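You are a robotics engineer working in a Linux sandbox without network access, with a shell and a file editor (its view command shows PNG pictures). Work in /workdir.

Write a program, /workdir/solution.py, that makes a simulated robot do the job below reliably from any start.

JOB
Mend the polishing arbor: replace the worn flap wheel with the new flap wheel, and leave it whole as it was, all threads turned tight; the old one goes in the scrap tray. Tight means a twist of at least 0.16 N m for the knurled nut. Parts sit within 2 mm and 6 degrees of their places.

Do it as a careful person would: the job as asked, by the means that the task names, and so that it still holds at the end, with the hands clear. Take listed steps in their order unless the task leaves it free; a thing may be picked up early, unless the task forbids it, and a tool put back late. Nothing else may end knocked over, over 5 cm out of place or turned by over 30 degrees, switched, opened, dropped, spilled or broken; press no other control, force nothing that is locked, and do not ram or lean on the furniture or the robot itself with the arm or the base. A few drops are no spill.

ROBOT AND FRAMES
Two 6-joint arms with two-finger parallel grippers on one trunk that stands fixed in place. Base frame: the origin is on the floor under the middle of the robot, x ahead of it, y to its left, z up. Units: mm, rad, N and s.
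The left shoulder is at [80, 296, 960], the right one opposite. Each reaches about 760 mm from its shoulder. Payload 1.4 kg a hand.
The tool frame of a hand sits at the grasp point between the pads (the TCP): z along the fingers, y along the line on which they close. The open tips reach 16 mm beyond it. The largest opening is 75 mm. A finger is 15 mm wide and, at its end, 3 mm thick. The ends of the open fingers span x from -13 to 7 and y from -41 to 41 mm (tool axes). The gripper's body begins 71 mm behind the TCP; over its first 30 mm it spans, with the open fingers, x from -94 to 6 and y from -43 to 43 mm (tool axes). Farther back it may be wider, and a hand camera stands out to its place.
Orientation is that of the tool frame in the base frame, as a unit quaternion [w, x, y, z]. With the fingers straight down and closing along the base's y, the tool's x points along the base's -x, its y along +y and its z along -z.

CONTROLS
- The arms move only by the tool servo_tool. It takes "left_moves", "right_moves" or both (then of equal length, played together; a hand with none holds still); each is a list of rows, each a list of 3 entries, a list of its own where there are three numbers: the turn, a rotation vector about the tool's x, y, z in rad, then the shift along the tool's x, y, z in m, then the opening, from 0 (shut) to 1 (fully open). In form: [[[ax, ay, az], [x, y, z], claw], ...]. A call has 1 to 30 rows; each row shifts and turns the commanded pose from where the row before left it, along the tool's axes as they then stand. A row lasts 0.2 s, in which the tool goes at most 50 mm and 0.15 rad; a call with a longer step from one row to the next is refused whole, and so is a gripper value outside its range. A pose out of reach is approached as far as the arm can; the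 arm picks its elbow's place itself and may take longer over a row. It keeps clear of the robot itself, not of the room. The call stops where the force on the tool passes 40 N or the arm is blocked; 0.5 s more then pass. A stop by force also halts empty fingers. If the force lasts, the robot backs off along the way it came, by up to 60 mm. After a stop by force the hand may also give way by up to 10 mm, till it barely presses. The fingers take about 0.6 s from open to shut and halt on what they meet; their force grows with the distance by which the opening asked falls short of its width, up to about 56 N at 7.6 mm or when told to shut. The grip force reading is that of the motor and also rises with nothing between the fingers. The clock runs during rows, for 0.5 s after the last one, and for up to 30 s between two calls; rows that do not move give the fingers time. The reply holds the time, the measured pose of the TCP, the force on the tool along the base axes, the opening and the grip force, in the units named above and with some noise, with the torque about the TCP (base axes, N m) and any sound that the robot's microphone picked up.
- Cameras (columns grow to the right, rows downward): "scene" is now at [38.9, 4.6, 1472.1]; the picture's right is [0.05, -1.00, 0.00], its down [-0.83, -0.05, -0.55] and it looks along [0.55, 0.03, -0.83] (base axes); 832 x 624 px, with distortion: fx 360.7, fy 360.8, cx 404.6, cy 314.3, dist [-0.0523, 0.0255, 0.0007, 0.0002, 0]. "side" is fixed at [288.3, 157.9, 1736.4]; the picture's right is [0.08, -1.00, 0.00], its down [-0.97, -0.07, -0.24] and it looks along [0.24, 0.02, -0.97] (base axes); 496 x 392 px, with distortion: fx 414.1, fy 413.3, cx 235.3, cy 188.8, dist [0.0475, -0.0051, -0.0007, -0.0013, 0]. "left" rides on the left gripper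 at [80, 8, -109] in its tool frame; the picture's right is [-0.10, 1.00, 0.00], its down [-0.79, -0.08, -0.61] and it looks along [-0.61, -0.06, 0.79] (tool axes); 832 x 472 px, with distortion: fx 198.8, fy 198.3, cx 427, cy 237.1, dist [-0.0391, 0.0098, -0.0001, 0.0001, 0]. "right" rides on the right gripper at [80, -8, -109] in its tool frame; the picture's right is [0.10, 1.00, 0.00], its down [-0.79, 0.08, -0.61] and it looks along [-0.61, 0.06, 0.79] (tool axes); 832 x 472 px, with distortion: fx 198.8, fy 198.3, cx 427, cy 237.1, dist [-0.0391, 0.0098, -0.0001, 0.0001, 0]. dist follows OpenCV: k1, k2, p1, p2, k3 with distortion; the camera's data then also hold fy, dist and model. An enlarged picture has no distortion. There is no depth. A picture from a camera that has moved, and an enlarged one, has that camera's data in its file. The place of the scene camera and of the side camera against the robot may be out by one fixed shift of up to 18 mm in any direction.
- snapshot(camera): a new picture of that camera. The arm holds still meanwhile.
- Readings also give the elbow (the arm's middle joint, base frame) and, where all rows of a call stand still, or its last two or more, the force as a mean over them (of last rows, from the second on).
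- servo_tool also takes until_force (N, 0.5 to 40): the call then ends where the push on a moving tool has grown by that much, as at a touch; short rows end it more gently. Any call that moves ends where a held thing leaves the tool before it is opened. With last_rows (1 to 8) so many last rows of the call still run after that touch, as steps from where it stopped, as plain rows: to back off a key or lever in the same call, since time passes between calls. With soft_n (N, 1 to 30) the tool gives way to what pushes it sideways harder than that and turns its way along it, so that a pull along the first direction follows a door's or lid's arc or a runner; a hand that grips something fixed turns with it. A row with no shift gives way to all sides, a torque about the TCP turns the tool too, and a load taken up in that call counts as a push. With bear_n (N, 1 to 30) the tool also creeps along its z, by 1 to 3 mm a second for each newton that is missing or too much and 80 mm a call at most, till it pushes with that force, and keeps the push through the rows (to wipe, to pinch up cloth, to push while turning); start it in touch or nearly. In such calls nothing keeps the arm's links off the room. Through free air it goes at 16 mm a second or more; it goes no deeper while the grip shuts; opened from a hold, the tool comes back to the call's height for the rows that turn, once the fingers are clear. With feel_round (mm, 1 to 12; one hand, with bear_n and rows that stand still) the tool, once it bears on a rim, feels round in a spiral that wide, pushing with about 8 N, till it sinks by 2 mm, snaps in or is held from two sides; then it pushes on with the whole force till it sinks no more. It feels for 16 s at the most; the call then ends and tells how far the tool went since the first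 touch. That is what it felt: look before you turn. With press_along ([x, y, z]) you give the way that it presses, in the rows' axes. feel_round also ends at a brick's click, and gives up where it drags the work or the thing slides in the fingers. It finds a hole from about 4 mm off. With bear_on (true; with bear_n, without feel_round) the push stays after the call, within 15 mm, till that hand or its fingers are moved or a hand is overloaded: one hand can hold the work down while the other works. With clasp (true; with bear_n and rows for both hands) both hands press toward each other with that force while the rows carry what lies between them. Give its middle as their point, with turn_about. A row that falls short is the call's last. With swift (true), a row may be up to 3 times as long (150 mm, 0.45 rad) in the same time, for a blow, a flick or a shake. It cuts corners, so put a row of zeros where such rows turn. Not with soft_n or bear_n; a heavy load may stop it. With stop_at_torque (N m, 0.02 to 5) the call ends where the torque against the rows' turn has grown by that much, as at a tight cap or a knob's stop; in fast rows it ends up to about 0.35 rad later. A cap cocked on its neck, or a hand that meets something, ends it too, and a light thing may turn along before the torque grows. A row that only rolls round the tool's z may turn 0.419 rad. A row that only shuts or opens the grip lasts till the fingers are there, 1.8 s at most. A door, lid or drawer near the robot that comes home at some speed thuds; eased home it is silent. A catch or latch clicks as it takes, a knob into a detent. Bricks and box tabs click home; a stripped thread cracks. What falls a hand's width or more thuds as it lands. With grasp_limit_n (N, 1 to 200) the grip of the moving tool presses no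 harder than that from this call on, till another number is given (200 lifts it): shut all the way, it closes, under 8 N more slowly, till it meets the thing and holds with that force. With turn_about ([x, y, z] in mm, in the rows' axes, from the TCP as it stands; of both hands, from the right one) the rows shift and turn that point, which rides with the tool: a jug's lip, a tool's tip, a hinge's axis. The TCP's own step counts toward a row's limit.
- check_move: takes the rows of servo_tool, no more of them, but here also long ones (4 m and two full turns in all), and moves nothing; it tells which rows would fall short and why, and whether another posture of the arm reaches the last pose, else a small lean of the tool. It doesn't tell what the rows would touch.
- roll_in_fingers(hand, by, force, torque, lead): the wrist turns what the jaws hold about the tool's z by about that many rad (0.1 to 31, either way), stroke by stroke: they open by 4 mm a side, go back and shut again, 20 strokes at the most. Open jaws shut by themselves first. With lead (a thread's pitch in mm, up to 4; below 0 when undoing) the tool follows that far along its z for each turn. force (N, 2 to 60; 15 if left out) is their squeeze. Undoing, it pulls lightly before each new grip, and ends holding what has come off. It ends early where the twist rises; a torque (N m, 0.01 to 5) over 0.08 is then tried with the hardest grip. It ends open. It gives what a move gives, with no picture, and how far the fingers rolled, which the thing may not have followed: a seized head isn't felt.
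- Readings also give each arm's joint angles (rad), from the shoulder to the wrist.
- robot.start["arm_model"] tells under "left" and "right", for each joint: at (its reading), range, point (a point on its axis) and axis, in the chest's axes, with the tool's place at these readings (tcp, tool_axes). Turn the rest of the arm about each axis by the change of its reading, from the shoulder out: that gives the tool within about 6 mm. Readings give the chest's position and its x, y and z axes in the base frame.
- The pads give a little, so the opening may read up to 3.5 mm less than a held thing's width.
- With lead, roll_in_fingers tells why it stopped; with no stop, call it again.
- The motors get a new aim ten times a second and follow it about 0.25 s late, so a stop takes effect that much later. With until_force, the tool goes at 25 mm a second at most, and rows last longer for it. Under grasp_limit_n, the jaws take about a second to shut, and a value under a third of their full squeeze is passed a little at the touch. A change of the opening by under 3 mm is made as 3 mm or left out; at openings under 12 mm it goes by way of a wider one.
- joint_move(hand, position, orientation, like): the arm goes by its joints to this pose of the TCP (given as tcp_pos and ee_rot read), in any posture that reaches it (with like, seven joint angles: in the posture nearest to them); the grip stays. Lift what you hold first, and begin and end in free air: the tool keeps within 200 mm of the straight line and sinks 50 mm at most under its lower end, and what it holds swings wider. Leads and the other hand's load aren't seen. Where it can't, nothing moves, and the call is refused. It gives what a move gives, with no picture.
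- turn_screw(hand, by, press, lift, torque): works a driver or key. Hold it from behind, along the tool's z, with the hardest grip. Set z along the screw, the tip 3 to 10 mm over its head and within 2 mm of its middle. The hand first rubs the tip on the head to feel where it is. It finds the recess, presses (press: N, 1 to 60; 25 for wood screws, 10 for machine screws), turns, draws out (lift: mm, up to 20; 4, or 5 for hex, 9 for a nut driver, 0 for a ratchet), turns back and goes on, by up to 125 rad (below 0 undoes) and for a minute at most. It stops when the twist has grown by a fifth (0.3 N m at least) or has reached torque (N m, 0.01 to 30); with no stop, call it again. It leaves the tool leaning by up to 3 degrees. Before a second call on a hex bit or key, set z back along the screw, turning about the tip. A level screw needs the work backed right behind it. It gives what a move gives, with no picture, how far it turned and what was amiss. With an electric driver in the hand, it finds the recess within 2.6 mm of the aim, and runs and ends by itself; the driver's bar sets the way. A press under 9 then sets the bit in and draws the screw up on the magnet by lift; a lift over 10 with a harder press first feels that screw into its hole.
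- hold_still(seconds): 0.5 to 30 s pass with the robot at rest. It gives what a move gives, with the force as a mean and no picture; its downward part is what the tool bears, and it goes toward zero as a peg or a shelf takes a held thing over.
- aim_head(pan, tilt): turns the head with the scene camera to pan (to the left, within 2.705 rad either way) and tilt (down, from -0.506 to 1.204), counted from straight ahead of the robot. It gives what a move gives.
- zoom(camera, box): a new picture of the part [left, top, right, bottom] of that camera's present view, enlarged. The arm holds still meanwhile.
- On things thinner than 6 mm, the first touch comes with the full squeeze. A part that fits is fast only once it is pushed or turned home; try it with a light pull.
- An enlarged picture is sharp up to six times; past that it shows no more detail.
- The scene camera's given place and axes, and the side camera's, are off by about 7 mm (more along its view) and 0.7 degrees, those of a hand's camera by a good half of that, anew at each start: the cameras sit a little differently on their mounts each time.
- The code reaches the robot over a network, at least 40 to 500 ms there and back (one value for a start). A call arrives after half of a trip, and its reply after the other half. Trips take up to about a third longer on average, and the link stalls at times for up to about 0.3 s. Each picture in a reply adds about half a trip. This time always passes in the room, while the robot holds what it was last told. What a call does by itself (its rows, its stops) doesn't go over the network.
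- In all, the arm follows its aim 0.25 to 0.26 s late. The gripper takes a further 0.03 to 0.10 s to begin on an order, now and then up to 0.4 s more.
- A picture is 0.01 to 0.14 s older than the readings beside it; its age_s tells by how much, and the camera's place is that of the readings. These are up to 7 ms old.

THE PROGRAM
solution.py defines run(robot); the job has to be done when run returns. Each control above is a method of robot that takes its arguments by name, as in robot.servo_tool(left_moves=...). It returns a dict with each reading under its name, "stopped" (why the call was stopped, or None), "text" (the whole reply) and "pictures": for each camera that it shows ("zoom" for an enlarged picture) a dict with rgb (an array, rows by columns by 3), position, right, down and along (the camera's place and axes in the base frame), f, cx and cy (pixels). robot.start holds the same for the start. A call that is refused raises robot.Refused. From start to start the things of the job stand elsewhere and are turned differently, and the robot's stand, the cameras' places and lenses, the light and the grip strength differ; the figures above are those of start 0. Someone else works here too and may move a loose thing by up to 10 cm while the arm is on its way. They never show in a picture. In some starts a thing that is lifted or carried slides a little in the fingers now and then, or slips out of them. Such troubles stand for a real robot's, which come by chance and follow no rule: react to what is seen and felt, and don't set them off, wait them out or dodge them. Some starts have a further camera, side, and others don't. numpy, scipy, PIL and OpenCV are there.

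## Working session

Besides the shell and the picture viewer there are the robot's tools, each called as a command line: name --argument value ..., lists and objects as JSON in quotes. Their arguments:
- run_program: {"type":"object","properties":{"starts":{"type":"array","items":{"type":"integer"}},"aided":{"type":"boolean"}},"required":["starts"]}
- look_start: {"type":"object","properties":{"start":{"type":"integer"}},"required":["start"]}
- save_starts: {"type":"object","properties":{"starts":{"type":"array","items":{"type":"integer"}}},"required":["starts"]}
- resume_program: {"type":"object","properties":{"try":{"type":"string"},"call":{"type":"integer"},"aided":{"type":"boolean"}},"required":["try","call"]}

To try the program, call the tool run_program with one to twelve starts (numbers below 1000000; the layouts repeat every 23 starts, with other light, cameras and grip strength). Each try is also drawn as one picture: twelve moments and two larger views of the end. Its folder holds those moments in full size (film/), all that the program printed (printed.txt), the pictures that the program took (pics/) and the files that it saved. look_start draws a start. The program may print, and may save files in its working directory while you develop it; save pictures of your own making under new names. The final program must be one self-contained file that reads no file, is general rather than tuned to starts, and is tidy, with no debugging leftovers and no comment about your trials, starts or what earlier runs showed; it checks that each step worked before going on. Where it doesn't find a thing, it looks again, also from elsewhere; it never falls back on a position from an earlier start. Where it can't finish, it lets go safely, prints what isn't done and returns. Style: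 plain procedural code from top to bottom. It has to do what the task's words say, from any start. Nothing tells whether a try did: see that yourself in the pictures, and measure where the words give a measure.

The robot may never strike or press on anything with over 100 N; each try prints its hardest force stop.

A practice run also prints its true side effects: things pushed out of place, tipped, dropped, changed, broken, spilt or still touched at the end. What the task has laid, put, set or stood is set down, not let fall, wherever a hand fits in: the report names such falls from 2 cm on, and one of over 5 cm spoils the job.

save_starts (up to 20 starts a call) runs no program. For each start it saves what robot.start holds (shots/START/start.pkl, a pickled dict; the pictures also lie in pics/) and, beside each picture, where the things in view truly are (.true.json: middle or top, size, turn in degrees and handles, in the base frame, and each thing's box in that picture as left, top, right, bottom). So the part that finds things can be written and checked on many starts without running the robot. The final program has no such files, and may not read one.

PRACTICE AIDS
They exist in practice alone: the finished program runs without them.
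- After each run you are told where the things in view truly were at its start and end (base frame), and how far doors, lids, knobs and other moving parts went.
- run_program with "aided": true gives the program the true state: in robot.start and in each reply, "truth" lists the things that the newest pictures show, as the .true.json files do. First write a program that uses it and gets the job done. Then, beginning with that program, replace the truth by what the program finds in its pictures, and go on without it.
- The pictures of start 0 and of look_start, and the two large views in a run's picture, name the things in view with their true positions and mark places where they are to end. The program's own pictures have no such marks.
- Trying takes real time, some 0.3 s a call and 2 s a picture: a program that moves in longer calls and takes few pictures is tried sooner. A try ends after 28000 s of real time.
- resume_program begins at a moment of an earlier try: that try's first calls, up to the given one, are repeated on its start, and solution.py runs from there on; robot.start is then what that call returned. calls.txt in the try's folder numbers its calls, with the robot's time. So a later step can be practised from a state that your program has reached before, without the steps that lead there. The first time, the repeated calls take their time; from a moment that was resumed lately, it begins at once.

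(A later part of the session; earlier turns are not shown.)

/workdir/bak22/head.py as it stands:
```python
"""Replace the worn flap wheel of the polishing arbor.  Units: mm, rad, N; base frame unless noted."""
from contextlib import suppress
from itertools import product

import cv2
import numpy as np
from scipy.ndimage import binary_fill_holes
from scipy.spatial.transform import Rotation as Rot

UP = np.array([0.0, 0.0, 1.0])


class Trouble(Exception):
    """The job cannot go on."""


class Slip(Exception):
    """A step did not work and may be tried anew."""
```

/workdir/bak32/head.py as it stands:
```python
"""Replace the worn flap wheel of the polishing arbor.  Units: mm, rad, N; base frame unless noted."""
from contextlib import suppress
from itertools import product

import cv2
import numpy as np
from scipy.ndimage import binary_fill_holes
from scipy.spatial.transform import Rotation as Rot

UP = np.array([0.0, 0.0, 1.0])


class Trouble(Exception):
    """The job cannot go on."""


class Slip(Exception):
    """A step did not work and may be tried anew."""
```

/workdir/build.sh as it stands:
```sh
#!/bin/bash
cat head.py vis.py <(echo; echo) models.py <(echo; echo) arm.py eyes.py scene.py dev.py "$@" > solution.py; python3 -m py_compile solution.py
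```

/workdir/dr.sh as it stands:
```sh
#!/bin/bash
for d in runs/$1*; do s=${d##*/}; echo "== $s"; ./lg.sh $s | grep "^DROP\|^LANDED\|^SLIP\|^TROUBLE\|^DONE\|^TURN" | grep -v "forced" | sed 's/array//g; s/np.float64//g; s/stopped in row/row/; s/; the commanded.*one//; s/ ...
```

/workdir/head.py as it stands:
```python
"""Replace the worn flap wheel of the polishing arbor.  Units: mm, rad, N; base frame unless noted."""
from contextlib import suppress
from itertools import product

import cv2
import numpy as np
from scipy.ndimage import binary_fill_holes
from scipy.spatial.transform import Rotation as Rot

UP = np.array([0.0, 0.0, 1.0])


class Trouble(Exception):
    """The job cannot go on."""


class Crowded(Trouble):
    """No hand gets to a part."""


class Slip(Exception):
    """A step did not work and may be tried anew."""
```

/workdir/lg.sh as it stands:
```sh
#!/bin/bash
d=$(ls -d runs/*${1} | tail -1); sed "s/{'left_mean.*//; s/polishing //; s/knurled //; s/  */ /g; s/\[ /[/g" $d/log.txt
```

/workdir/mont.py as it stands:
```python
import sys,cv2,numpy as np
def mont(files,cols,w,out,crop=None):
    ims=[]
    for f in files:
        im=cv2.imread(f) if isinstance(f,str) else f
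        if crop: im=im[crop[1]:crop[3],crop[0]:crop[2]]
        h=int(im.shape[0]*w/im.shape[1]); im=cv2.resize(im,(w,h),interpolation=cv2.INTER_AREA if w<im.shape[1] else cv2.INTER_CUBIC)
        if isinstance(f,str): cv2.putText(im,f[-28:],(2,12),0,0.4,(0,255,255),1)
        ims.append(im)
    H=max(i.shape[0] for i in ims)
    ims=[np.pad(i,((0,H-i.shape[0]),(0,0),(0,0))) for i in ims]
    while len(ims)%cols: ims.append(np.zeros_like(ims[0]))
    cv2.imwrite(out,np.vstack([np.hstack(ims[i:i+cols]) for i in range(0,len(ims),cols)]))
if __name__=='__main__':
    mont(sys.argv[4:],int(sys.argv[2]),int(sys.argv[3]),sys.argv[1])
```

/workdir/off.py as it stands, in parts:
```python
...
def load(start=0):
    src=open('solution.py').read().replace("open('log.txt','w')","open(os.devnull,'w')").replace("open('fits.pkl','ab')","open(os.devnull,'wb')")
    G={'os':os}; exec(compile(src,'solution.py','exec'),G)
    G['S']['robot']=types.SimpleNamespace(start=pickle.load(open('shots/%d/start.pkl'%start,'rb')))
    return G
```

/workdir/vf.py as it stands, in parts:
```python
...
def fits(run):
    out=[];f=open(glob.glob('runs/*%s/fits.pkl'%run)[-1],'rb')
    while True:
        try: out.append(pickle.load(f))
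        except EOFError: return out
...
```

run_program --starts '[300,301,302,303,304,305,306,307,308,309,310,311]' --aided true

```text
start 300: the program ran to its end; ended at 661 s after 360 calls; force stops 0; side effects: none; picture: runs/034_start300/film.png
truly, at the start (base frame, mm): polishing arbor middle [423.0, 26.0, 804.0], turned -60.0 degrees; new flap wheel middle [448.0, 157.0, 755.0], turned -41.0 degrees; fleece wheel middle [423.0, 26.0, 832.0], turned -60.0 degrees; arbor flange middle [423.0, 26.0, 847.0], turned -60.0 degrees; knurled nut middle [423.0, 26.0, 861.0], turned -60.0 degrees; worn flap wheel middle [423.0, 26.0, 807.0], turned -60.0 degrees; scrap tray top [598.0, -124.0, 744.0], turned -45.0 degrees; leaflet middle [575.0, 290.0, 873.0], turned -41.0 degrees; scrap tray middle [598.0, -124.0, 757.0], turned -45.0 degrees
truly, at the end (base frame, mm): polishing arbor middle [422.0, 29.0, 804.0], turned -54.0 degrees; new flap wheel middle [423.0, 29.0, 807.0], turned -45.0 degrees; fleece wheel middle [423.0, 29.0, 832.0], turned -79.0 degrees; arbor flange middle [422.0, 28.0, 847.0], turned -65.0 degrees; knurled nut middle [287.0, 44.0, 748.0], turned 11.0 degrees; worn flap wheel middle [603.0, -121.0, 759.0], turned -73.0 degrees; scrap tray top [598.0, -124.0, 744.0], turned -45.0 degrees; dust mask middle [315.0, 682.0, 772.0], turned -25.0 degrees; leaflet middle [575.0, 290.0, 873.0], turned -41.0 degrees
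Stopped: the flange has tipped over out of reach. Not done: flange to the arbor, nut to the arbor.

start 301: the program ran to its end; ended at 1190 s after 762 calls; force stops 0; side effects: none; picture: runs/034_start301/film.png
truly, at the start (base frame, mm): polishing arbor middle [527.0, 174.0, 804.0], turned -69.0 degrees; new flap wheel middle [409.0, 75.0, 755.0], turned 91.0 degrees; fleece wheel middle [527.0, 174.0, 832.0], turned -69.0 degrees; arbor flange middle [527.0, 174.0, 847.0], turned -69.0 degrees; knurled nut middle [527.0, 174.0, 861.0], turned -69.0 degrees; worn flap wheel middle [527.0, 174.0, 807.0], turned -69.0 degrees; scrap tray top [435.0, -210.0, 744.0], turned -90.0 degrees; polishing compound bar middle [375.0, 480.0, 750.0], turned -79.0 degrees; scrap tray middle [435.0, -210.0, 757.0], turned -90.0 degrees; small flap wheel middle [455.0, -360.0, 750.0], turned -103.0 degrees
truly, at the end (base frame, mm): polishing arbor middle [525.0, 174.0, 804.0], turned -73.0 degrees; new flap wheel middle [526.0, 173.0, 807.0], turned 102.0 degrees; fleece wheel middle [526.0, 173.0, 832.0], turned -68.0 degrees; arbor flange middle [526.0, 173.0, 847.0], turned -26.0 degrees; knurled nut middle [525.0, 174.0, 861.0], turned -148.0 degrees; worn flap wheel middle [445.0, -209.0, 759.0], turned -125.0 degrees; scrap tray top [435.0, -210.0, 744.0], turned -90.0 degrees; polishing compound bar middle [375.0, 480.0, 750.0], turned -79.0 degrees; small flap wheel middle [455.0, -360.0, 750.0], turned -103.0 degrees; scrap tray middle [435.0, -210.0, 757.0], turned -90.0 degrees

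start 302: the program ran to its end; ended at 1654 s after 1204 calls; force stops 0; side effects: none; picture: runs/034_start302/film.png
truly, at the start (base frame, mm): polishing arbor middle [411.0, 62.0, 804.0], turned -125.0 degrees; new flap wheel middle [550.0, 21.0, 755.0], turned -49.0 degrees; fleece wheel middle [411.0, 62.0, 832.0], turned -125.0 degrees; arbor flange middle [411.0, 62.0, 847.0], turned -125.0 degrees; knurled nut middle [411.0, 62.0, 861.0], turned -125.0 degrees; worn flap wheel middle [411.0, 62.0, 807.0], turned -125.0 degrees; scrap tray top [476.0, -125.0, 744.0], turned -46.0 degrees; scrap tray middle [476.0, -125.0, 757.0], turned -46.0 degrees; small flap wheel middle [138.0, -364.0, 750.0], turned -148.0 degrees
truly, at the end (base frame, mm): polishing arbor middle [409.0, 64.0, 804.0], turned -126.0 degrees; new flap wheel middle [550.0, 21.0, 755.0], turned -49.0 degrees; fleece wheel middle [678.0, -101.0, 768.0], turned 151.0 degrees; arbor flange middle [277.0, -66.0, 745.0], turned 170.0 degrees; knurled nut middle [513.0, 204.0, 748.0], turned 141.0 degrees; worn flap wheel middle [409.0, 64.0, 807.0], turned -126.0 degrees; scrap tray top [476.0, -125.0, 744.0], turned -46.0 degrees; small flap wheel middle [138.0, -364.0, 750.0], turned -148.0 degrees
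Stopped: the fleece wheel does not get to the table. Not done: fleece wheel to the table, worn wheel to the tray, new wheel to the arbor, fleece wheel to the arbor, flange to the arbor, nut to the arbor.

start 303: the program ran to its end; ended at 1414 s after 882 calls; force stops 0; side effects: arbor flange was dropped, not set down; arbor flaps worn was dropped, not set down; arbor nut was dropped, not set down; picture: runs/034_start303/film.png
truly, at the start (base frame, mm): polishing arbor middle [482.0, 94.0, 804.0], turned -124.0 degrees; new flap wheel middle [358.0, 45.0, 755.0], turned -12.0 degrees; fleece wheel middle [482.0, 94.0, 832.0], turned -124.0 degrees; arbor flange middle [482.0, 94.0, 847.0], turned -124.0 degrees; knurled nut middle [482.0, 94.0, 861.0], turned -124.0 degrees; worn flap wheel middle [482.0, 94.0, 807.0], turned -124.0 degrees; scrap tray top [435.0, -310.0, 744.0], turned -90.0 degrees; polishing compound bar middle [375.0, 380.0, 750.0], turned -79.0 degrees; scrap tray middle [435.0, -310.0, 757.0], turned -90.0 degrees
truly, at the end (base frame, mm): polishing arbor middle [417.0, 173.0, 804.0], turned -127.0 degrees; new flap wheel middle [417.0, 173.0, 807.0], turned 67.0 degrees; fleece wheel middle [417.0, 173.0, 832.0], turned -137.0 degrees; arbor flange middle [417.0, 173.0, 847.0], turned -143.0 degrees; knurled nut middle [417.0, 173.0, 861.0], turned 43.0 degrees; worn flap wheel middle [442.0, -311.0, 759.0], turned -129.0 degrees; scrap tray top [435.0, -310.0, 744.0], turned -90.0 degrees; polishing compound bar middle [375.0, 380.0, 750.0], turned -79.0 degrees; small flap wheel middle [455.0, -460.0, 750.0], turned -103.0 degrees; scrap tray middle [435.0, -310.0, 757.0], turned -90.0 degrees

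start 304: the program ran to its end; ended at 1032 s after 544 calls; force stops 0; side effects: arbor nut on the floor; arbor flange was dropped, not set down; arbor nut was dropped, not set down; picture: runs/034_start304/film.png
truly, at the start (base frame, mm): polishing arbor middle [366.0, 136.0, 804.0], turned -34.0 degrees; new flap wheel middle [470.0, -5.0, 755.0], turned -124.0 degrees; fleece wheel middle [366.0, 136.0, 832.0], turned -34.0 degrees; arbor flange middle [366.0, 136.0, 847.0], turned -34.0 degrees; knurled nut middle [366.0, 136.0, 861.0], turned -34.0 degrees; worn flap wheel middle [366.0, 136.0, 807.0], turned -34.0 degrees; scrap tray top [385.0, -260.0, 744.0], turned -90.0 degrees; scrap tray middle [385.0, -260.0, 757.0], turned -90.0 degrees; polishing compound bar middle [325.0, 430.0, 750.0], turned -79.0 degrees; small flap wheel middle [405.0, -410.0, 750.0], turned -103.0 degrees
truly, at the end (base frame, mm): polishing arbor middle [363.0, 130.0, 804.0], turned -31.0 degrees; new flap wheel middle [363.0, 130.0, 807.0], turned -101.0 degrees; fleece wheel middle [363.0, 130.0, 832.0], turned -15.0 degrees; arbor flange middle [363.0, 130.0, 847.0], turned -15.0 degrees; knurled nut middle [-2005.0, -1769.0, 15.0], turned 49.0 degrees; worn flap wheel middle [397.0, -259.0, 759.0], turned -174.0 degrees; scrap tray top [385.0, -260.0, 744.0], turned -90.0 degrees; polishing compound bar middle [325.0, 430.0, 750.0], turned -79.0 degrees; small flap wheel middle [405.0, -410.0, 750.0], turned -103.0 degrees; scrap tray middle [385.0, -260.0, 757.0], turned -90.0 degrees
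Stopped: the nut has tipped over out of reach. Not done: nut to the arbor.

start 305: the program ran to its end; ended at 1554 s after 963 calls; force stops 0; side effects: none; picture: runs/034_start305/film.png
truly, at the start (base frame, mm): polishing arbor middle [516.0, 34.0, 804.0], turned -77.0 degrees; new flap wheel middle [471.0, 253.0, 755.0], turned 8.0 degrees; fleece wheel middle [516.0, 34.0, 832.0], turned -77.0 degrees; arbor flange middle [516.0, 34.0, 847.0], turned -77.0 degrees; knurled nut middle [516.0, 34.0, 861.0], turned -77.0 degrees; worn flap wheel middle [516.0, 34.0, 807.0], turned -77.0 degrees; scrap tray top [485.0, -310.0, 744.0], turned -90.0 degrees; scrap tray middle [485.0, -310.0, 757.0], turned -90.0 degrees; polishing compound bar middle [425.0, 380.0, 750.0], turned -79.0 degrees
truly, at the end (base frame, mm): polishing arbor middle [517.0, 34.0, 804.0], turned -78.0 degrees; new flap wheel middle [517.0, 33.0, 807.0], turned -1.0 degrees; fleece wheel middle [517.0, 33.0, 832.0], turned -79.0 degrees; arbor flange middle [517.0, 33.0, 847.0], turned -63.0 degrees; knurled nut middle [517.0, 34.0, 861.0], turned 52.0 degrees; worn flap wheel middle [493.0, -307.0, 759.0], turned 159.0 degrees; scrap tray top [485.0, -310.0, 744.0], turned -90.0 degrees; polishing compound bar middle [421.0, 385.0, 750.0], turned -80.0 degrees; small flap wheel middle [505.0, -460.0, 750.0], turned -103.0 degrees; scrap tray middle [485.0, -310.0, 757.0], turned -90.0 degrees

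start 306: the program ran to its end; ended at 1218 s after 710 calls; force stops 0; side effects: none; picture: runs/034_start306/film.png
truly, at the start (base frame, mm): polishing arbor middle [482.0, 87.0, 804.0], turned -116.0 degrees; new flap wheel middle [555.0, 340.0, 755.0], turned -3.0 degrees; fleece wheel middle [482.0, 87.0, 832.0], turned -116.0 degrees; arbor flange middle [482.0, 87.0, 847.0], turned -116.0 degrees; knurled nut middle [482.0, 87.0, 861.0], turned -116.0 degrees; worn flap wheel middle [482.0, 87.0, 807.0], turned -116.0 degrees; scrap tray top [485.0, -160.0, 744.0], turned -90.0 degrees; scrap tray middle [485.0, -160.0, 757.0], turned -90.0 degrees; polishing compound bar middle [425.0, 530.0, 750.0], turned -79.0 degrees; small flap wheel middle [505.0, -310.0, 750.0], turned -103.0 degrees
truly, at the end (base frame, mm): polishing arbor middle [481.0, 87.0, 804.0], turned -117.0 degrees; new flap wheel middle [482.0, 87.0, 807.0], turned -34.0 degrees; fleece wheel middle [481.0, 87.0, 832.0], turned -110.0 degrees; arbor flange middle [482.0, 87.0, 847.0], turned -25.0 degrees; knurled nut middle [481.0, 87.0, 861.0], turned 120.0 degrees; worn flap wheel middle [489.0, -165.0, 759.0], turned -153.0 degrees; scrap tray top [485.0, -160.0, 744.0], turned -90.0 degrees; polishing compound bar middle [425.0, 530.0, 750.0], turned -79.0 degrees; small flap wheel middle [505.0, -310.0, 750.0], turned -103.0 degrees

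start 307: the program ran to its end; ended at 982 s after 626 calls; force stops 0; side effects: none; picture: runs/034_start307/film.png
truly, at the start (base frame, mm): polishing arbor middle [502.0, 41.0, 804.0], turned -125.0 degrees; new flap wheel middle [524.0, 262.0, 755.0], turned -166.0 degrees; fleece wheel middle [502.0, 41.0, 832.0], turned -125.0 degrees; arbor flange middle [502.0, 41.0, 847.0], turned -125.0 degrees; knurled nut middle [502.0, 41.0, 861.0], turned -125.0 degrees; worn flap wheel middle [502.0, 41.0, 807.0], turned -125.0 degrees; scrap tray top [535.0, -210.0, 744.0], turned -90.0 degrees; scrap tray middle [535.0, -210.0, 757.0], turned -90.0 degrees; polishing compound bar middle [475.0, 480.0, 750.0], turned -79.0 degrees
truly, at the end (base frame, mm): polishing arbor middle [503.0, 41.0, 804.0], turned -125.0 degrees; new flap wheel middle [503.0, 41.0, 807.0], turned -20.0 degrees; fleece wheel middle [503.0, 41.0, 832.0], turned -127.0 degrees; arbor flange middle [503.0, 41.0, 847.0], turned -124.0 degrees; knurled nut middle [180.0, 125.0, 54.0], turned -13.0 degrees; worn flap wheel middle [531.0, -200.0, 759.0], turned -160.0 degrees; scrap tray top [535.0, -210.0, 744.0], turned -90.0 degrees; polishing compound bar middle [475.0, 480.0, 750.0], turned -79.0 degrees
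Stopped: not found: nut. Not done: nut to the arbor.

start 308: the program ran to its end; ended at 983 s after 707 calls; force stops 0; side effects: none; picture: runs/034_start308/film.png
truly, at the start (base frame, mm): polishing arbor middle [524.0, 196.0, 804.0], turned -78.0 degrees; new flap wheel middle [663.0, 216.0, 755.0], turned -91.0 degrees; fleece wheel middle [524.0, 196.0, 832.0], turned -78.0 degrees; arbor flange middle [524.0, 196.0, 847.0], turned -78.0 degrees; knurled nut middle [524.0, 196.0, 861.0], turned -78.0 degrees; worn flap wheel middle [524.0, 196.0, 807.0], turned -78.0 degrees; scrap tray top [585.0, -160.0, 744.0], turned -90.0 degrees; scrap tray middle [585.0, -160.0, 757.0], turned -90.0 degrees; polishing compound bar middle [525.0, 530.0, 750.0], turned -79.0 degrees
truly, at the end (base frame, mm): polishing arbor middle [524.0, 196.0, 804.0], turned -77.0 degrees; new flap wheel middle [524.0, 196.0, 807.0], turned -59.0 degrees; fleece wheel middle [524.0, 196.0, 832.0], turned -85.0 degrees; arbor flange middle [460.0, 222.0, 745.0], turned -143.0 degrees; knurled nut middle [477.0, 326.0, 748.0], turned 60.0 degrees; worn flap wheel middle [597.0, -157.0, 759.0], turned -127.0 degrees; scrap tray top [585.0, -160.0, 744.0], turned -90.0 degrees; polishing compound bar middle [525.0, 530.0, 750.0], turned -79.0 degrees
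Stopped: the flange does not get to the arbor. Not done: flange to the arbor, nut to the arbor.

start 309: the program ran to its end; ended at 1028 s after 622 calls; force stops 0; side effects: none; picture: runs/034_start309/film.png
truly, at the start (base frame, mm): polishing arbor middle [462.0, 48.0, 804.0], turned 172.0 degrees; new flap wheel middle [598.0, 79.0, 755.0], turned 179.0 degrees; fleece wheel middle [462.0, 48.0, 832.0], turned 172.0 degrees; arbor flange middle [462.0, 48.0, 847.0], turned 172.0 degrees; knurled nut middle [462.0, 48.0, 861.0], turned 172.0 degrees; worn flap wheel middle [462.0, 48.0, 807.0], turned 172.0 degrees; scrap tray top [301.0, -244.0, 744.0], turned -135.0 degrees; scrap tray middle [301.0, -244.0, 757.0], turned -135.0 degrees; small flap wheel middle [209.0, -364.0, 750.0], turned -148.0 degrees
truly, at the end (base frame, mm): polishing arbor middle [461.0, 51.0, 804.0], turned 170.0 degrees; new flap wheel middle [461.0, 51.0, 807.0], turned 168.0 degrees; fleece wheel middle [461.0, 51.0, 832.0], turned -126.0 degrees; arbor flange middle [461.0, 51.0, 847.0], turned -173.0 degrees; knurled nut middle [461.0, 51.0, 861.0], turned -137.0 degrees; worn flap wheel middle [293.0, -250.0, 759.0], turned -143.0 degrees; scrap tray top [300.0, -245.0, 744.0], turned -135.0 degrees; small flap wheel middle [209.0, -364.0, 750.0], turned -148.0 degrees; scrap tray middle [300.0, -245.0, 757.0], turned -135.0 degrees

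start 310: the program ran to its end; ended at 1383 s after 801 calls; force stops 0; side effects: arbor flange was dropped, not set down; arbor nut was dropped, not set down; picture: runs/034_start310/film.png
truly, at the start (base frame, mm): polishing arbor middle [393.0, 124.0, 804.0], turned -127.0 degrees; new flap wheel middle [429.0, 236.0, 755.0], turned 165.0 degrees; fleece wheel middle [393.0, 124.0, 832.0], turned -127.0 degrees; arbor flange middle [393.0, 124.0, 847.0], turned -127.0 degrees; knurled nut middle [393.0, 124.0, 861.0], turned -127.0 degrees; worn flap wheel middle [393.0, 124.0, 807.0], turned -127.0 degrees; scrap tray top [435.0, -260.0, 744.0], turned -90.0 degrees; scrap tray middle [435.0, -260.0, 757.0], turned -90.0 degrees; polishing compound bar middle [375.0, 430.0, 750.0], turned -79.0 degrees
truly, at the end (base frame, mm): polishing arbor middle [391.0, 126.0, 804.0], turned -124.0 degrees; new flap wheel middle [391.0, 126.0, 807.0], turned 132.0 degrees; fleece wheel middle [391.0, 126.0, 832.0], turned -175.0 degrees; arbor flange middle [391.0, 126.0, 847.0], turned -145.0 degrees; knurled nut middle [391.0, 126.0, 861.0], turned 144.0 degrees; worn flap wheel middle [444.0, -263.0, 759.0], turned 170.0 degrees; scrap tray top [435.0, -260.0, 744.0], turned -90.0 degrees; small flap wheel middle [455.0, -410.0, 750.0], turned -103.0 degrees; polishing compound bar middle [375.0, 430.0, 750.0], turned -79.0 degrees; scrap tray middle [435.0, -260.0, 757.0], turned -90.0 degrees

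start 311: the program ran to its end; ended at 853 s after 525 calls; force stops 0; side effects: none; picture: runs/034_start311/film.png
truly, at the start (base frame, mm): polishing arbor middle [396.0, 162.0, 804.0], turned -10.0 degrees; new flap wheel middle [346.0, 277.0, 755.0], turned -52.0 degrees; fleece wheel middle [396.0, 162.0, 832.0], turned -10.0 degrees; arbor flange middle [396.0, 162.0, 847.0], turned -10.0 degrees; knurled nut middle [396.0, 162.0, 861.0], turned -10.0 degrees; worn flap wheel middle [396.0, 162.0, 807.0], turned -10.0 degrees; scrap tray top [512.0, -10.0, 744.0], turned -59.0 degrees; small flap wheel middle [455.0, -410.0, 750.0], turned -103.0 degrees; polishing compound bar middle [375.0, 430.0, 750.0], turned -79.0 degrees; scrap tray middle [512.0, -10.0, 757.0], turned -59.0 degrees; leaflet middle [769.0, -73.0, 873.0], turned -81.0 degrees
truly, at the end (base frame, mm): polishing arbor middle [396.0, 162.0, 804.0], turned -10.0 degrees; new flap wheel middle [396.0, 162.0, 807.0], turned -77.0 degrees; fleece wheel middle [396.0, 162.0, 832.0], turned -9.0 degrees; arbor flange middle [396.0, 162.0, 847.0], turned 2.0 degrees; knurled nut middle [396.0, 162.0, 861.0], turned 121.0 degrees; worn flap wheel middle [518.0, -8.0, 759.0], turned 4.0 degrees; scrap tray top [512.0, -10.0, 744.0], turned -59.0 degrees; polishing compound bar middle [375.0, 430.0, 750.0], turned -79.0 degrees; small flap wheel middle [455.0, -410.0, 750.0], turned -103.0 degrees
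```

```bash
cd /workdir && ./build.sh job.py && ./dr.sh 034
```

```text
== 034_start300
DROP nut 279 31 746 ->   287 44 748 0 found 283 37 740 None
DROP fleece 331 -55 748 ->   340 -43 750 0 found 335 -49 740 None
DROP new 415 20 879 ->   423 28 807 0 found on
DROP flange 417 19 878 ->   422 28 847 0 found 419 21 861 -0.06 -0.02 1.
TROUBLE the flange has tipped over out of reach
== 034_start301
DROP nut 423 268 760 ->   418 266 748 0 found 418 265 740 None
DROP flange 523 251 900 ->   522 251 745 0 found 522 250 740 None
DROP fleece 498 364 762 ->   491 349 750 0 found 491 348 740 None
DROP new 525 170 879 ->   527 174 807 0 found on
DROP fleece 525 171 880 ->   527 174 832 0 found on
DROP flange 518 254 847 ->   516 251 745 0 found 516 250 740 None
DROP nut 522 173 881 ->   517 176 869 48 found on
SLIP nut the fingers missed the nut
TURN OVER 817
DONE
== 034_start302
DROP nut 410 71 871 ->   411 62 870 0 found on
SLIP nut the nut does not lift
DROP fleece 412 72 906 ->   678 -101 768 90 found 673 -88 740 0.48 0.88 0.
     14 SLIP fleece the fleece does not lie as it seemed
TROUBLE the fleece does not get to the table
== 034_start303
SLIP nut the fingers missed the nut
DROP nut 495 339 817 ->   497 339 748 0 found 498 346 740 None
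DROP flange 411 177 890 ->   302 216 745 0 found 302 222 740 None
DROP fleece 319 -88 772 ->   318 -96 750 0 found 317 -88 740 None
DROP worn 420 173 899 ->   538 -151 768 90 found 535 -143 740 1. -0.05 0.01
SLIP worn the worn does not come to stand
SLIP new a thing is not where it was
DROP new 412 179 865 ->   349 249 755 180 found 350 255 740 None
DROP fleece 413 177 877 ->   242 227 750 180 found 253 194 740 None
DROP flange 412 177 863 ->   366 198 745 0 found 366 204 740 None
SLIP flange a thing is not where it was
SLIP flange the flange does not lie as it seemed
SLIP flange a thing is not where it was
SLIP flange the flange does not lie as it seemed
DROP nut 415 178 870 ->   373 223 748 0 found 373 229 740 None
DONE
== 034_start304
DROP nut 362 135 878 ->   606 109 755 90 found 611 107 740 -0.41 -0.91 0.01
DROP new 364 135 873 ->   366 136 807 0 found on
DROP flange 364 135 874 ->   318 168 745 0 found 317 167 740 None
DROP nut 360 130 875 ->   -2005 -1769 15 90 found 768 -54 740 0.4 -0.16 0.9
TROUBLE the nut has tipped over out of reach
== 034_start305
SLIP nut the nut does not lift
DROP nut 387 78 816 ->   387 74 748 0 found 392 79 740 None
DROP flange 379 -42 735 ->   377 -49 745 0 found 382 -41 740 None
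DROP worn 471 -113 740 ->   466 -119 755 0 found 469 -110 740 None
SLIP worn a thing is not where it was
DROP new 475 228 897 ->   462 321 755 0 found 465 322 740 None
DROP fleece 381 179 903 ->   381 177 750 0 found 385 180 740 None
DROP flange 516 40 868 ->   472 61 751 19 found 561 147 740 None
SLIP flange a thing is not where it was
SLIP flange the flange does not lie as it seemed
DROP nut 516 40 872  ->   482 -18 748 0 found 485 -10 740 None
DONE
== 034_start306
DROP flange 363 7.47 744  ->   368 12 745 0 found 368 10 740 None
DROP fleece 478 83 901 ->   345 161 750 180 found 344 158 740 None
DROP new 500 161 894 ->   440 181 764 20 found 438 178 740 0.31 -0.15 0.94
DROP fleece 481 86 866 ->   482 87 832 180 found on
DROP flange 479 88 872 ->   425 136 745 180 found 423 132 740 None
SLIP flange a thing is not where it was
DONE
== 034_start307
DROP fleece 507 42 900 ->   602 -17 750 180 found 606 -9.98 740 None
DROP worn 426 20 785  ->   431 38 755 0 found 434 43 740 None
DROP new 500 44 868 ->   398 61 755 180 found 401 65 740 None
DROP fleece 532 -49 785 ->   515 -62 750 180 found 518 -55 740 None
DROP flange 506 46 871 ->   503 41 847 0 found on
DROP nut 501 46 867 ->   180 125 54 0 found None None
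TROUBLE not found: nut
== 034_start308
DROP fleece 568 362 738 ->   568 361 750 0 found 569 366 740 None
DROP worn 525 196 897 ->   524 196 807 0 found on
SLIP worn a pose is out of reach
DROP new 522 197 870 ->   524 196 807 0 found on
DROP fleece 520 199 878 ->   388 346 750 0 found 387 351 740 None
DROP flange 521 199 867 ->   460 222 745 180 found 459 225 740 None
SLIP flange a thing is not where it was
SLIP flange the flange does not lie as it seemed
SLIP flange a thing is not where it was
SLIP flange the flange does not lie as it seemed
SLIP flange a thing is not where it was
SLIP flange the flange does not lie as it seemed
SLIP flange a thing is not where it was
SLIP flange the flange does not lie as it seemed
SLIP flange a thing is not where it was
SLIP flange the flange does not lie as it seemed
SLIP flange a thing is not where it was
SLIP flange the flange does not lie as it seemed
SLIP flange a thing is not where it was
SLIP flange the flange does not lie as it seemed
TROUBLE the flange does not get to the arbor
== 034_start309
DROP worn 338 -187 894 ->   383 -133 755 180 found 381 -132 740 None
DROP new 455 44 877  ->   461 51 807 0 found on
DROP fleece 457 48 881 ->   419 146 750 180 found 418 142 740 None
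DROP flange 457 50 876 ->   434 94 752 20 found 436 92 740 None
SLIP flange a thing is not where it was
DROP nut 456 47 876 ->   485 121 748 0 found 484 117 740 None
DONE
== 034_start310
DROP nut 331 -28 753 ->   339 -8. 748 0 found 338 -16 740 None
DROP flange 388 115 904 ->   319 164 745 180 found 318 153 740 None
DROP new 388 116 880 ->   393 127 807 0 found on
DROP fleece 400 92 901 ->   477 -158 768 90 found 472 -164 740 -0.13 -0.99 0.02
DROP flange 354 137 900 ->   348 151 752 20 found 349 141 740 None
SLIP flange a thing is not where it was
DROP nut 388 118 890 ->   339 155 748 180 found 337 144 740 None
TURN OVER 983
DONE
== 034_start311
DROP nut 394 162 876 ->   397 163 870 0 found on
DROP flange 391 164 901 ->   315 193 745 180 found 316 195 740 None
DROP fleece 485 318 759 ->   486 315 750 0 found 485 317 740 None
DROP fleece 393 163 874 ->   396 163 832 0 found on
DROP flange 361 177 901 ->   324 192 745 0 found 324 194 740 None
DROP nut 396 159 876 ->   396 162 870 0 found on
DONE
```

```bash
cd /workdir && ./lg.sh 034_start302 | grep -v '^ \. ' | awk '/LANDED fleece/{f=1} f' | grep -v 'fit#' | cut -c1-170 | head -40; echo; ./lg.sh 034_start308 | grep -v '^ \. ' | awk '/LANDED flange/{f=1} f' | cut -c1-170 | awk '/fit#/{n++; if(n>14) next} {print}' | head -50; cat vf.py
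```

```text
LANDED fleece wheel (array([678., -101., 768.]), 90) found (array([673.23, -88.87, 740. ]), array([0.48, 0.88, 0. ]))
PICK TIPPED right fleece wheel (np.float64(0.8918266261755616), 0.8) t 541.5
fingers right [3.41 -1.67 1.7 ] 0.958
tipped [692.37 -63.36 703.53] [0.58 0.7 0.41] 0.359
 truth fleece wheel [678, -101, 768] y151 t90;
SLIP fleece wheel the fleece wheel does not lie as it seemed t 556.4
 truth fleece wheel [678, -101, 768] y151 t90; arbor [409, 64, 804] y-126 t0;
candidate [412. 76. 740.] 0.715
spot [412. 76. 740.] -> [417.61 75.31 725.61] 0.785 0.696
tray [492. -112. 740. 0.] -> [480. -112. 740. 234.] 0.794 1.0
candidate [548. 32. 740.] 0.693
spot [548. 32. 740.] -> [555.94 31.57 729.51] 0.992 0.781
candidate [516. 212. 740.] 0.567
spot [516. 212. 740.] -> [519.18 213.71 730.71] 1.0 0.796
candidate [276. -52. 740.] 0.653
spot [276. -52. 740.] -> [288.64 -55.4 712.48] 0.891 0.657
candidate [688. -68. 740.] 0.449
spot [688. -68. 740.] -> [671.75 -72.66 753.85] 0.116 0.42
candidate [680. -104. 740.] 0.395
spot [680. -104. 740.] -> [693.75 -103.24 725.61] 0.215 0.41
candidate [716. -80. 740.] 0.379
spot [716. -80. 740.] -> [695.8 -82.5 750.42] 0.157 0.399
candidate [668. 280. 740.] 0.361
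spot [668. 280. 740.] -> [672.36 290.43 721.66] 0.198 0.372
candidate [457.5 -103. 740. ] 0.166
spot [457.5 -103. 740. ] -> [439.95 -94.59 753.87] 0.087 0.152
candidate [471. -130. 740.] 0.152
spot [471. -130. 740.] -> [480.64 -128.35 722.44] 0.023 0.159
candidate [484.5 -67. 740. ] 0.151
spot [484.5 -67. 740. ] -> [466.64 -69.84 751.93] 0.209 0.128
on arbor? fleece wheel 0.001
spot tipped [410.27 74.31 873. ] -> [416.71 49.06 911.14] [-0.19 -0.71 0.68] 0.227 0.0
candidate [684. -64. 740.] 0.473
spot [684. -64. 740.] -> [670.1 -71.03 752.88] 0.128 0.416
candidate [676. -100. 740.] 0.408
spot [676. -100. 740.] -> [685.13 -102.05 724.59] 0.238 0.404
candidate [712. -84. 740.] 0.382
spot [712. -84. 740.] -> [687.39 -79.83 750.22] 0.116 0.437
candidate [664. 284. 740.] 0.365
spot [664. 284. 740.] -> [646.08 282.38 749.67] 0.198 0.387

LANDED flange (array([460., 222., 745.]), 180) found (array([459.54, 225.7 , 740. ]), None)
PICK left flange (np.float64(-0.1842938306857479), 0.61) t 657.9
sight [36. -3. 0.] 0.422
 fit#480 [495.54 222.7 740. ] -> [504.86 225.19 720.45] [-1.01 0.58] 0.151
 fit#481 [504.86 225.19 720.45] -> [504.94 225.25 720.42] [-1.37 0.62] 0.133
 fit#482 [495.22 222.76 740.01] -> [511.28 222.41 720.08] [5.73 -1.04] 0.102
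 fit#483 [511.28 222.41 720.08] -> [511.14 220.97 719.83] [8.08 -1.19] 0.119
 fit#484 [495.86 222.64 740.01] -> [477.98 233.6 742. ] [-5. 0.47] 0.154
 fit#485 [477.98 233.6 742. ] -> [477.78 233.45 742.04] [-5.1 0.24] 0.169
 fit#486 [495.59 222.92 740. ] -> [500.39 226.9 724.12] [-1.58 -1.87] 0.141
 fit#487 [500.39 226.9 724.12] -> [500.54 226.94 724.05] [-1.81 -1.9 ] 0.151
 fit#488 [495.51 222.49 740. ] -> [499.49 222.66 732.62] [1.41 1.57] 0.143
 fit#489 [499.49 222.66 732.62] -> [499.49 222.37 732.35] [2.47 0.73] 0.143
sight [36. -3. 0.] 0.419
 fit#490 [495.54 222.7 740. ] -> [505.65 224.7 719.68] [-0.61 0.42] 0.127
 fit#491 [505.65 224.7 719.68] -> [505.37 224.49 719.75] [-0.21 0.96] 0.109
 fit#492 [495.22 222.76 740.01] -> [510.79 222.77 720.37] [5.53 -1.23] 0.129
 fit#493 [510.79 222.77 720.37] -> [510.82 221.83 719.97] [6.93 -1. ] 0.143
SLIP flange a thing is not where it was t 669.2
 truth flange [460, 222, 745] y-143 t180; arbor [524, 196, 804] y-77 t0;
candidate [528. 200. 740.] 0.626
spot [528. 200. 740.] -> [517.87 195.73 749.53] 0.844 0.752
tray [600. -180. 740. 0.] -> [586. -162. 740. 156.] 0.911 1.0
candidate [484. 332. 740.] 0.629
spot [484. 332. 740.] -> [472.11 327.63 747.94] 0.991 0.762
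candidate [340. 344. 740.] 0.363
spot [340. 344. 740.] -> [334.56 343.09 737.07] 0.054 0.289
candidate [216. 544. 740.] 0.358
spot [216. 544. 740.] -> [206.97 534.67 752.89] 0.0 0.348
candidate [216. 580. 740.] 0.351
spot [216. 580. 740.] -> [206.61 567.39 752.1 ] 0.0 0.372
candidate [224. 168. 740.] 0.35
spot [224. 168. 740.] -> [235.15 171.11 725.98] 0.0 0.351
candidate [599.5 -162. 740. ] 0.451
spot [599.5 -162. 740. ] -> [599.71 -160.09 737.95] 0.754 0.512
candidate [460. 224. 740.] 0.914
spot [460. 224. 740.] -> [451.83 221.5 753.78] 0.9 0.974
SURVEY [524.09 198.08 740. ] [586. -162. 740. 156.] {'nut': array([476.78, 331.03, 740. ]), 'worn wheel': array([598.16, -159.59, 740. ]), 'flange': array([459.61, 225.42
PICK TIPPED left flange (np.float64(-0.184957950570789), 0.68) t 677.3
tipped [461.15 221.34 751.19] [0.91 -0.28 0.3 ] 0.547
 truth flange [460, 222, 745] y-143 t180;
PICK TIPPED left flange (np.float64(-0.3340682163577394), 0.68) t 688.2
tipped [492.53 209.82 725.26] [0.14 -0.07 0.99] 0.485
 truth flange [460, 222, 745] y-143 t180;
SLIP flange the flange does not lie as it seemed t 698.4
 truth flange [460, 222, 745] y-143 t180; arbor [524, 196, 804] y-77 t0;
candidate [528. 200. 740.] 0.622
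spot [528. 200. 740.] -> [517.87 195.72 749.53] 0.84 0.756
tray [600. -180. 740. 0.] -> [586. -162. 740. 156.] 0.911 1.0
candidate [484. 332. 740.] 0.637
# python3 vf.py run cols size n n n  (n: fit number; append r for raw)
import sys
from dbg import *
exec(open('head.py').read());exec(open('vis.py').read())
def fits(run):
    out=[];f=open(glob.glob('runs/*%s/fits.pkl'%run)[-1],'rb')
    while True:
        try: out.append(pickle.load(f))
        except EOFError: return out
def dec(v):
    v=dict(v); v['rgb']=cv2.imdecode(v['rgb'],1).astype(np.float32)
    if 'covered' in v: v['covered']=cv2.imdecode(v['covered'],0)
    return v
if __name__=='__main__':
    F=fits(sys.argv[1]); ims=[]
    for a in sys.argv[4:]:
        v,model,args,found=F[int(a.rstrip('r'))]; v=dec(v)
        rows,p=outline(model,found[0],found[1],v,args[-1])[:2]
        if a.endswith('r'): v['covered']=v.get('covered',0)*0; im=overlay(dict(globals(),edge_offsets=lambda *x:(np.zeros(len(rows)),np.zeros(len(rows)),0,np.ones(len(rows),bool))),v,rows[[i for k in (0,1) for i in (project(v,rows[:,0])[:,k].argmin(),project(v,rows[:,0])[:,k].argmax())]*1+[0]*(len(rows)-4)],p,3)
        else: im=overlay(globals(),v,rows,p,3)
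        cv2.putText(im,a,(5,30),0,1,(0,255,255),2); ims.append(im)
    tile(ims,int(sys.argv[2]),'v/a.png',int(sys.argv[3]))
```

```bash
cd /workdir && ./lg.sh 034_start302 | awk '/PICK TIPPED/{f=1} f' | grep -m3 'fit#' ; ./lg.sh 034_start302 | awk '/PICK TIPPED/{f=1} f' | grep '^ \. ' | head -4 | cut -c1-150; ls runs/034_start302/pics | wc -l; grep -n "" runs/034_start302/calls.txt | awk '$0 ~ /55[0-9]\./' | head -8 | cut -c1-160; ./lg.sh 034_start308 | awk '/LANDED flange/{f=1} f' | grep '^ \. ' | head -4 | cut -c1-150
```

```text
 fit#764 [673.23 -88.87 758.02] -> [676.71 -78.92 708.3 ] [-4.33 12.74] 0.335
 fit#765 [676.71 -78.92 708.3 ] -> [675.9 -79.89 709.03] [-5.79 12.64] 0.318
 fit#766 [672.76 -92.73 758.81] -> [678.45 -75.8 706.23] [-3.56 16.07] 0.349
 . 550.9 r [228.3 -468.7 1039.4] lag [0. 0.3 0. ] [0.1 -0.1 -0.2] w 75.0 F [-0.2 -0.7 0.9] M [0. -0.01 0. ] 
 . 556.4 r [666.5 -95.3 840.2] lag [-0.7 -4.3 -1.3] [-0.3 0.5 -0.7] w 75.0 F [-2.2 0. 0.3] M [-0.04 0.01 -0.05] 
 . 565.4 r [666.5 -94.8 839. ] lag [-0.7 -3.8 -2.5] [-0.4 0.6 -0.6] w 75.0 F [4.6 1.2 0.6] M [0. 0.1 0. ] 
 . 567.2 r [632.9 -108.5 954.2] lag [-0.3 -0.2 -9.5] [-0.2 0.4 -0. ] w 75.0 F [-3.9 -0.1 -2.7] M [0.01 -0.07 -0.05] 
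1658
326:326 550.9 s servo_tool
327:327 556.4 s servo_tool
328:328 556.5 s zoom
329:329 556.8 s zoom
1129:1129 1553.0 s servo_tool
1130:1130 1553.2 s zoom
 . 665.1 l [231.2 470.4 1041.8] lag [-0.4 0.6 -0.1] [-0. -0. 0.1] w 74.9 F [-0.4 0.5 -0.6] M [0. 0.02 0. ] 
 . 669.2 l [454.4 228.1 815.4] lag [-4. 4.7 0.2] [0.2 0.7 0.6] w 74.9 F [-3.4 0.7 0.6] M [0.03 0.05 0.03] 
 . 672.2 l [454.6 227.9 815.5] lag [-3.8 4.5 0.3] [0.2 0.7 0.5] w 74.9 F [-3.1 0.6 0.6] M [0.03 0.05 0.03] 
 . 673.9 l [455. 230.4 953. ] lag [-1. 2.8 -7.7] [0. 0.6 0.3] w 74.9 F [-1.3 -1.4 -2.5] M [0. -0.06 0.07] 
```

```bash
cd /workdir && python3 vf.py 034_start302 2 600 764r 766 && cp v/a.png v/b.png && python3 vf.py 034_start308 2 600 480r 484 && python3 -c "
import cv2,numpy as np
a=cv2.imread('v/a.png');b=cv2.imread('v/b.png');cv2.imwrite('v/a.png',np.vstack([b,a]))"; ls runs/034_start308/pics | head -3
```

```text
000_left.json
000_left.png
000_right.json
```

View /workdir/v/a.png

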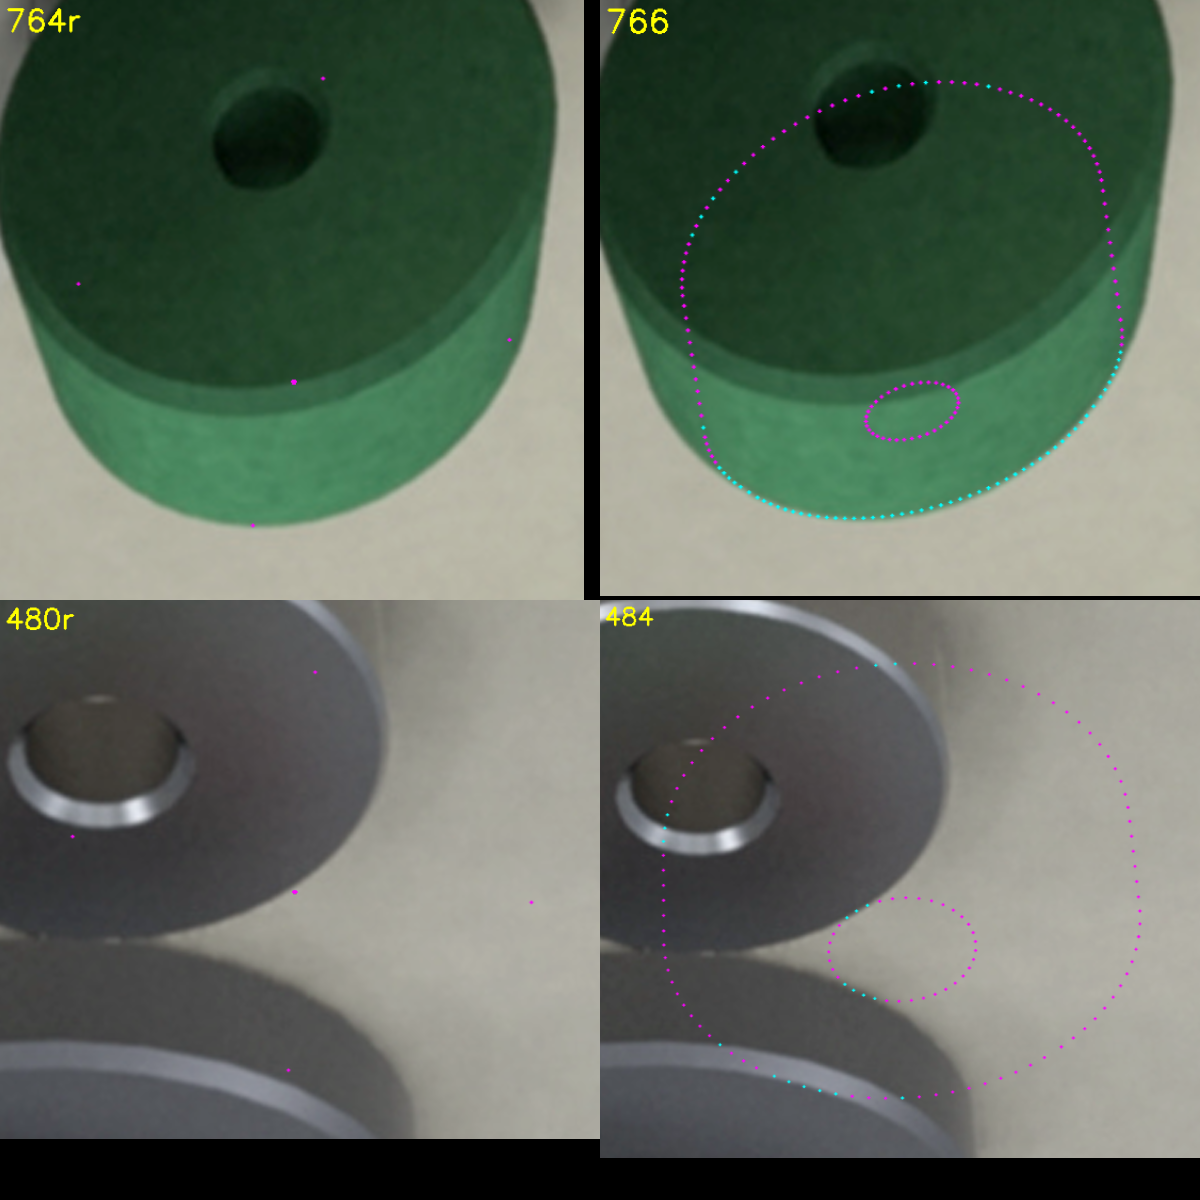

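```bash
cd /workdir && cat off.py | head -40; cat t28.py | head -40; cat ed.py
```

```text
# offline harness: G = globals of solution without robot
import pickle,numpy as np,types,os
def load(start=0):
    src=open('solution.py').read().replace("open('log.txt','w')","open(os.devnull,'w')").replace("open('fits.pkl','ab')","open(os.devnull,'wb')")
    G={'os':os}; exec(compile(src,'solution.py','exec'),G)
    G['S']['robot']=types.SimpleNamespace(start=pickle.load(open('shots/%d/start.pkl'%start,'rb')))
    return G
import sys,time,numpy as np,off,vf,cv2
from dbg import overlay,tile
G=off.load(); G['S']['rise']=0; G['keep']=lambda *a:0; UP=G['UP']; ims=[]
def go(run,i,name,middle=None):
    v,m,a,f=vf.fits(run)[i]; v=vf.dec(v); t=time.time(); P=G['PARTS'][name]
    mid=np.array(middle if middle is not None else a[0]+0.4*P['width']*UP,float)
    r=G['fit_tipped'](v,name,mid); ax=G['facing_axis'](v,*r[:2]); foot=r[0]-P['height']/2*ax
    like=G['likeness'](v,P,foot[None,None],ax)[0,0] if 'table' in v else -1
    print(run,i,name,r[0].round(0),r[1].round(2),'lean %.0f share %.2f like %.2f'%(np.degrees(np.arccos(r[1][2])),r[2],like),'%.1fs'%(time.time()-t))
    rows,p=G['outline'](P,foot,ax,v)[:2]; ims.append(overlay(G,v,rows,p,3))
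if __name__=='__main__':
    for i in (126,149): go('032_start212',i,'worn wheel')
    go('032_start212',116,'worn wheel'); go('031_start211',116,'worn wheel'); go('031_start203',120,'worn wheel')
    go('032_start214',91,'nut',[480,86,872])
    go('033_start306',219,'worn wheel',[441,46,767])
    go('033_start311',444,'flange')
    tile(ims,4,'v/a.png',330)
def sub(f,old,new,n=1):
    s=open(f).read(); assert s.count(old)>=1,(f,old); open(f,'w').write(s.replace(old,new) if n==0 else s.replace(old,new,n))
def between(f,a,b,new):
    s=open(f).read(); i=s.index(a); j=s.index(b,i); open(f,'w').write(s[:i]+new+s[j:])
```

```bash
cd /workdir && cat > t32.py <<'E'
import numpy as np,off,vf,cv2
from dbg import overlay,tile
G=off.load(); G['S']['rise']=0; G['keep']=lambda *a:0; UP=G['UP']
F=vf.fits('034_start302')
v,m,a,f=F[764]; v=vf.dec(v)
im=v['rgb'].astype(np.uint8).copy(); im[v['covered']>0]//=2
for i in range(764,764+92):
    if F[i][3][2]>0.33: print(i,F[i][2][0].round(0),F[i][2][1].round(2),F[i][3][0].round(0),F[i][3][1].round(2),round(F[i][3][2],2))
print(v['at'],v['f'],im.shape)
P=G['PARTS']['fleece wheel']; ax=np.array([-.48,-.88,0])
rows,p=G['outline'](P,np.array([673.,-89,768])-10*ax,ax,v)[:2]
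for x,y in G['project'](v,rows[:,0]): cv2.circle(im,(int(x),int(y)),2,(255,0,255),-1)
cv2.imwrite('v/a.png',im[...,::-1])
E
python3 t32.py
```

```text
764 [673. -89. 758.] [0. 0. 1.] [677. -79. 708.] [-0.08  0.22  0.97] 0.34
766 [673. -93. 759.] [0.05 0.39 0.92] [678. -76. 706.] [-0.06  0.28  0.96] 0.35
781 [683. -64. 697.] [-0.17  0.4   0.9 ] [683. -64. 696.] [-0.17  0.35  0.92] 0.36
801 [699. -57. 708.] [-0.6  -0.66 -0.46] [698. -56. 708.] [-0.58 -0.7  -0.41] 0.36
852 [690. -66. 694.] [0.24 0.25 0.94] [690. -65. 695.] [0.15 0.2  0.97] 0.38
853 [690. -65. 695.] [0.15 0.2  0.97] [690. -64. 695.] [0.13 0.2  0.97] 0.35
854 [692. -63. 694.] [0. 0. 1.] [690. -68. 694.] [ 0.06 -0.09  0.99] 0.34
[ 587.88 -202.28  864.89] 414.2 (474, 832, 3)
```

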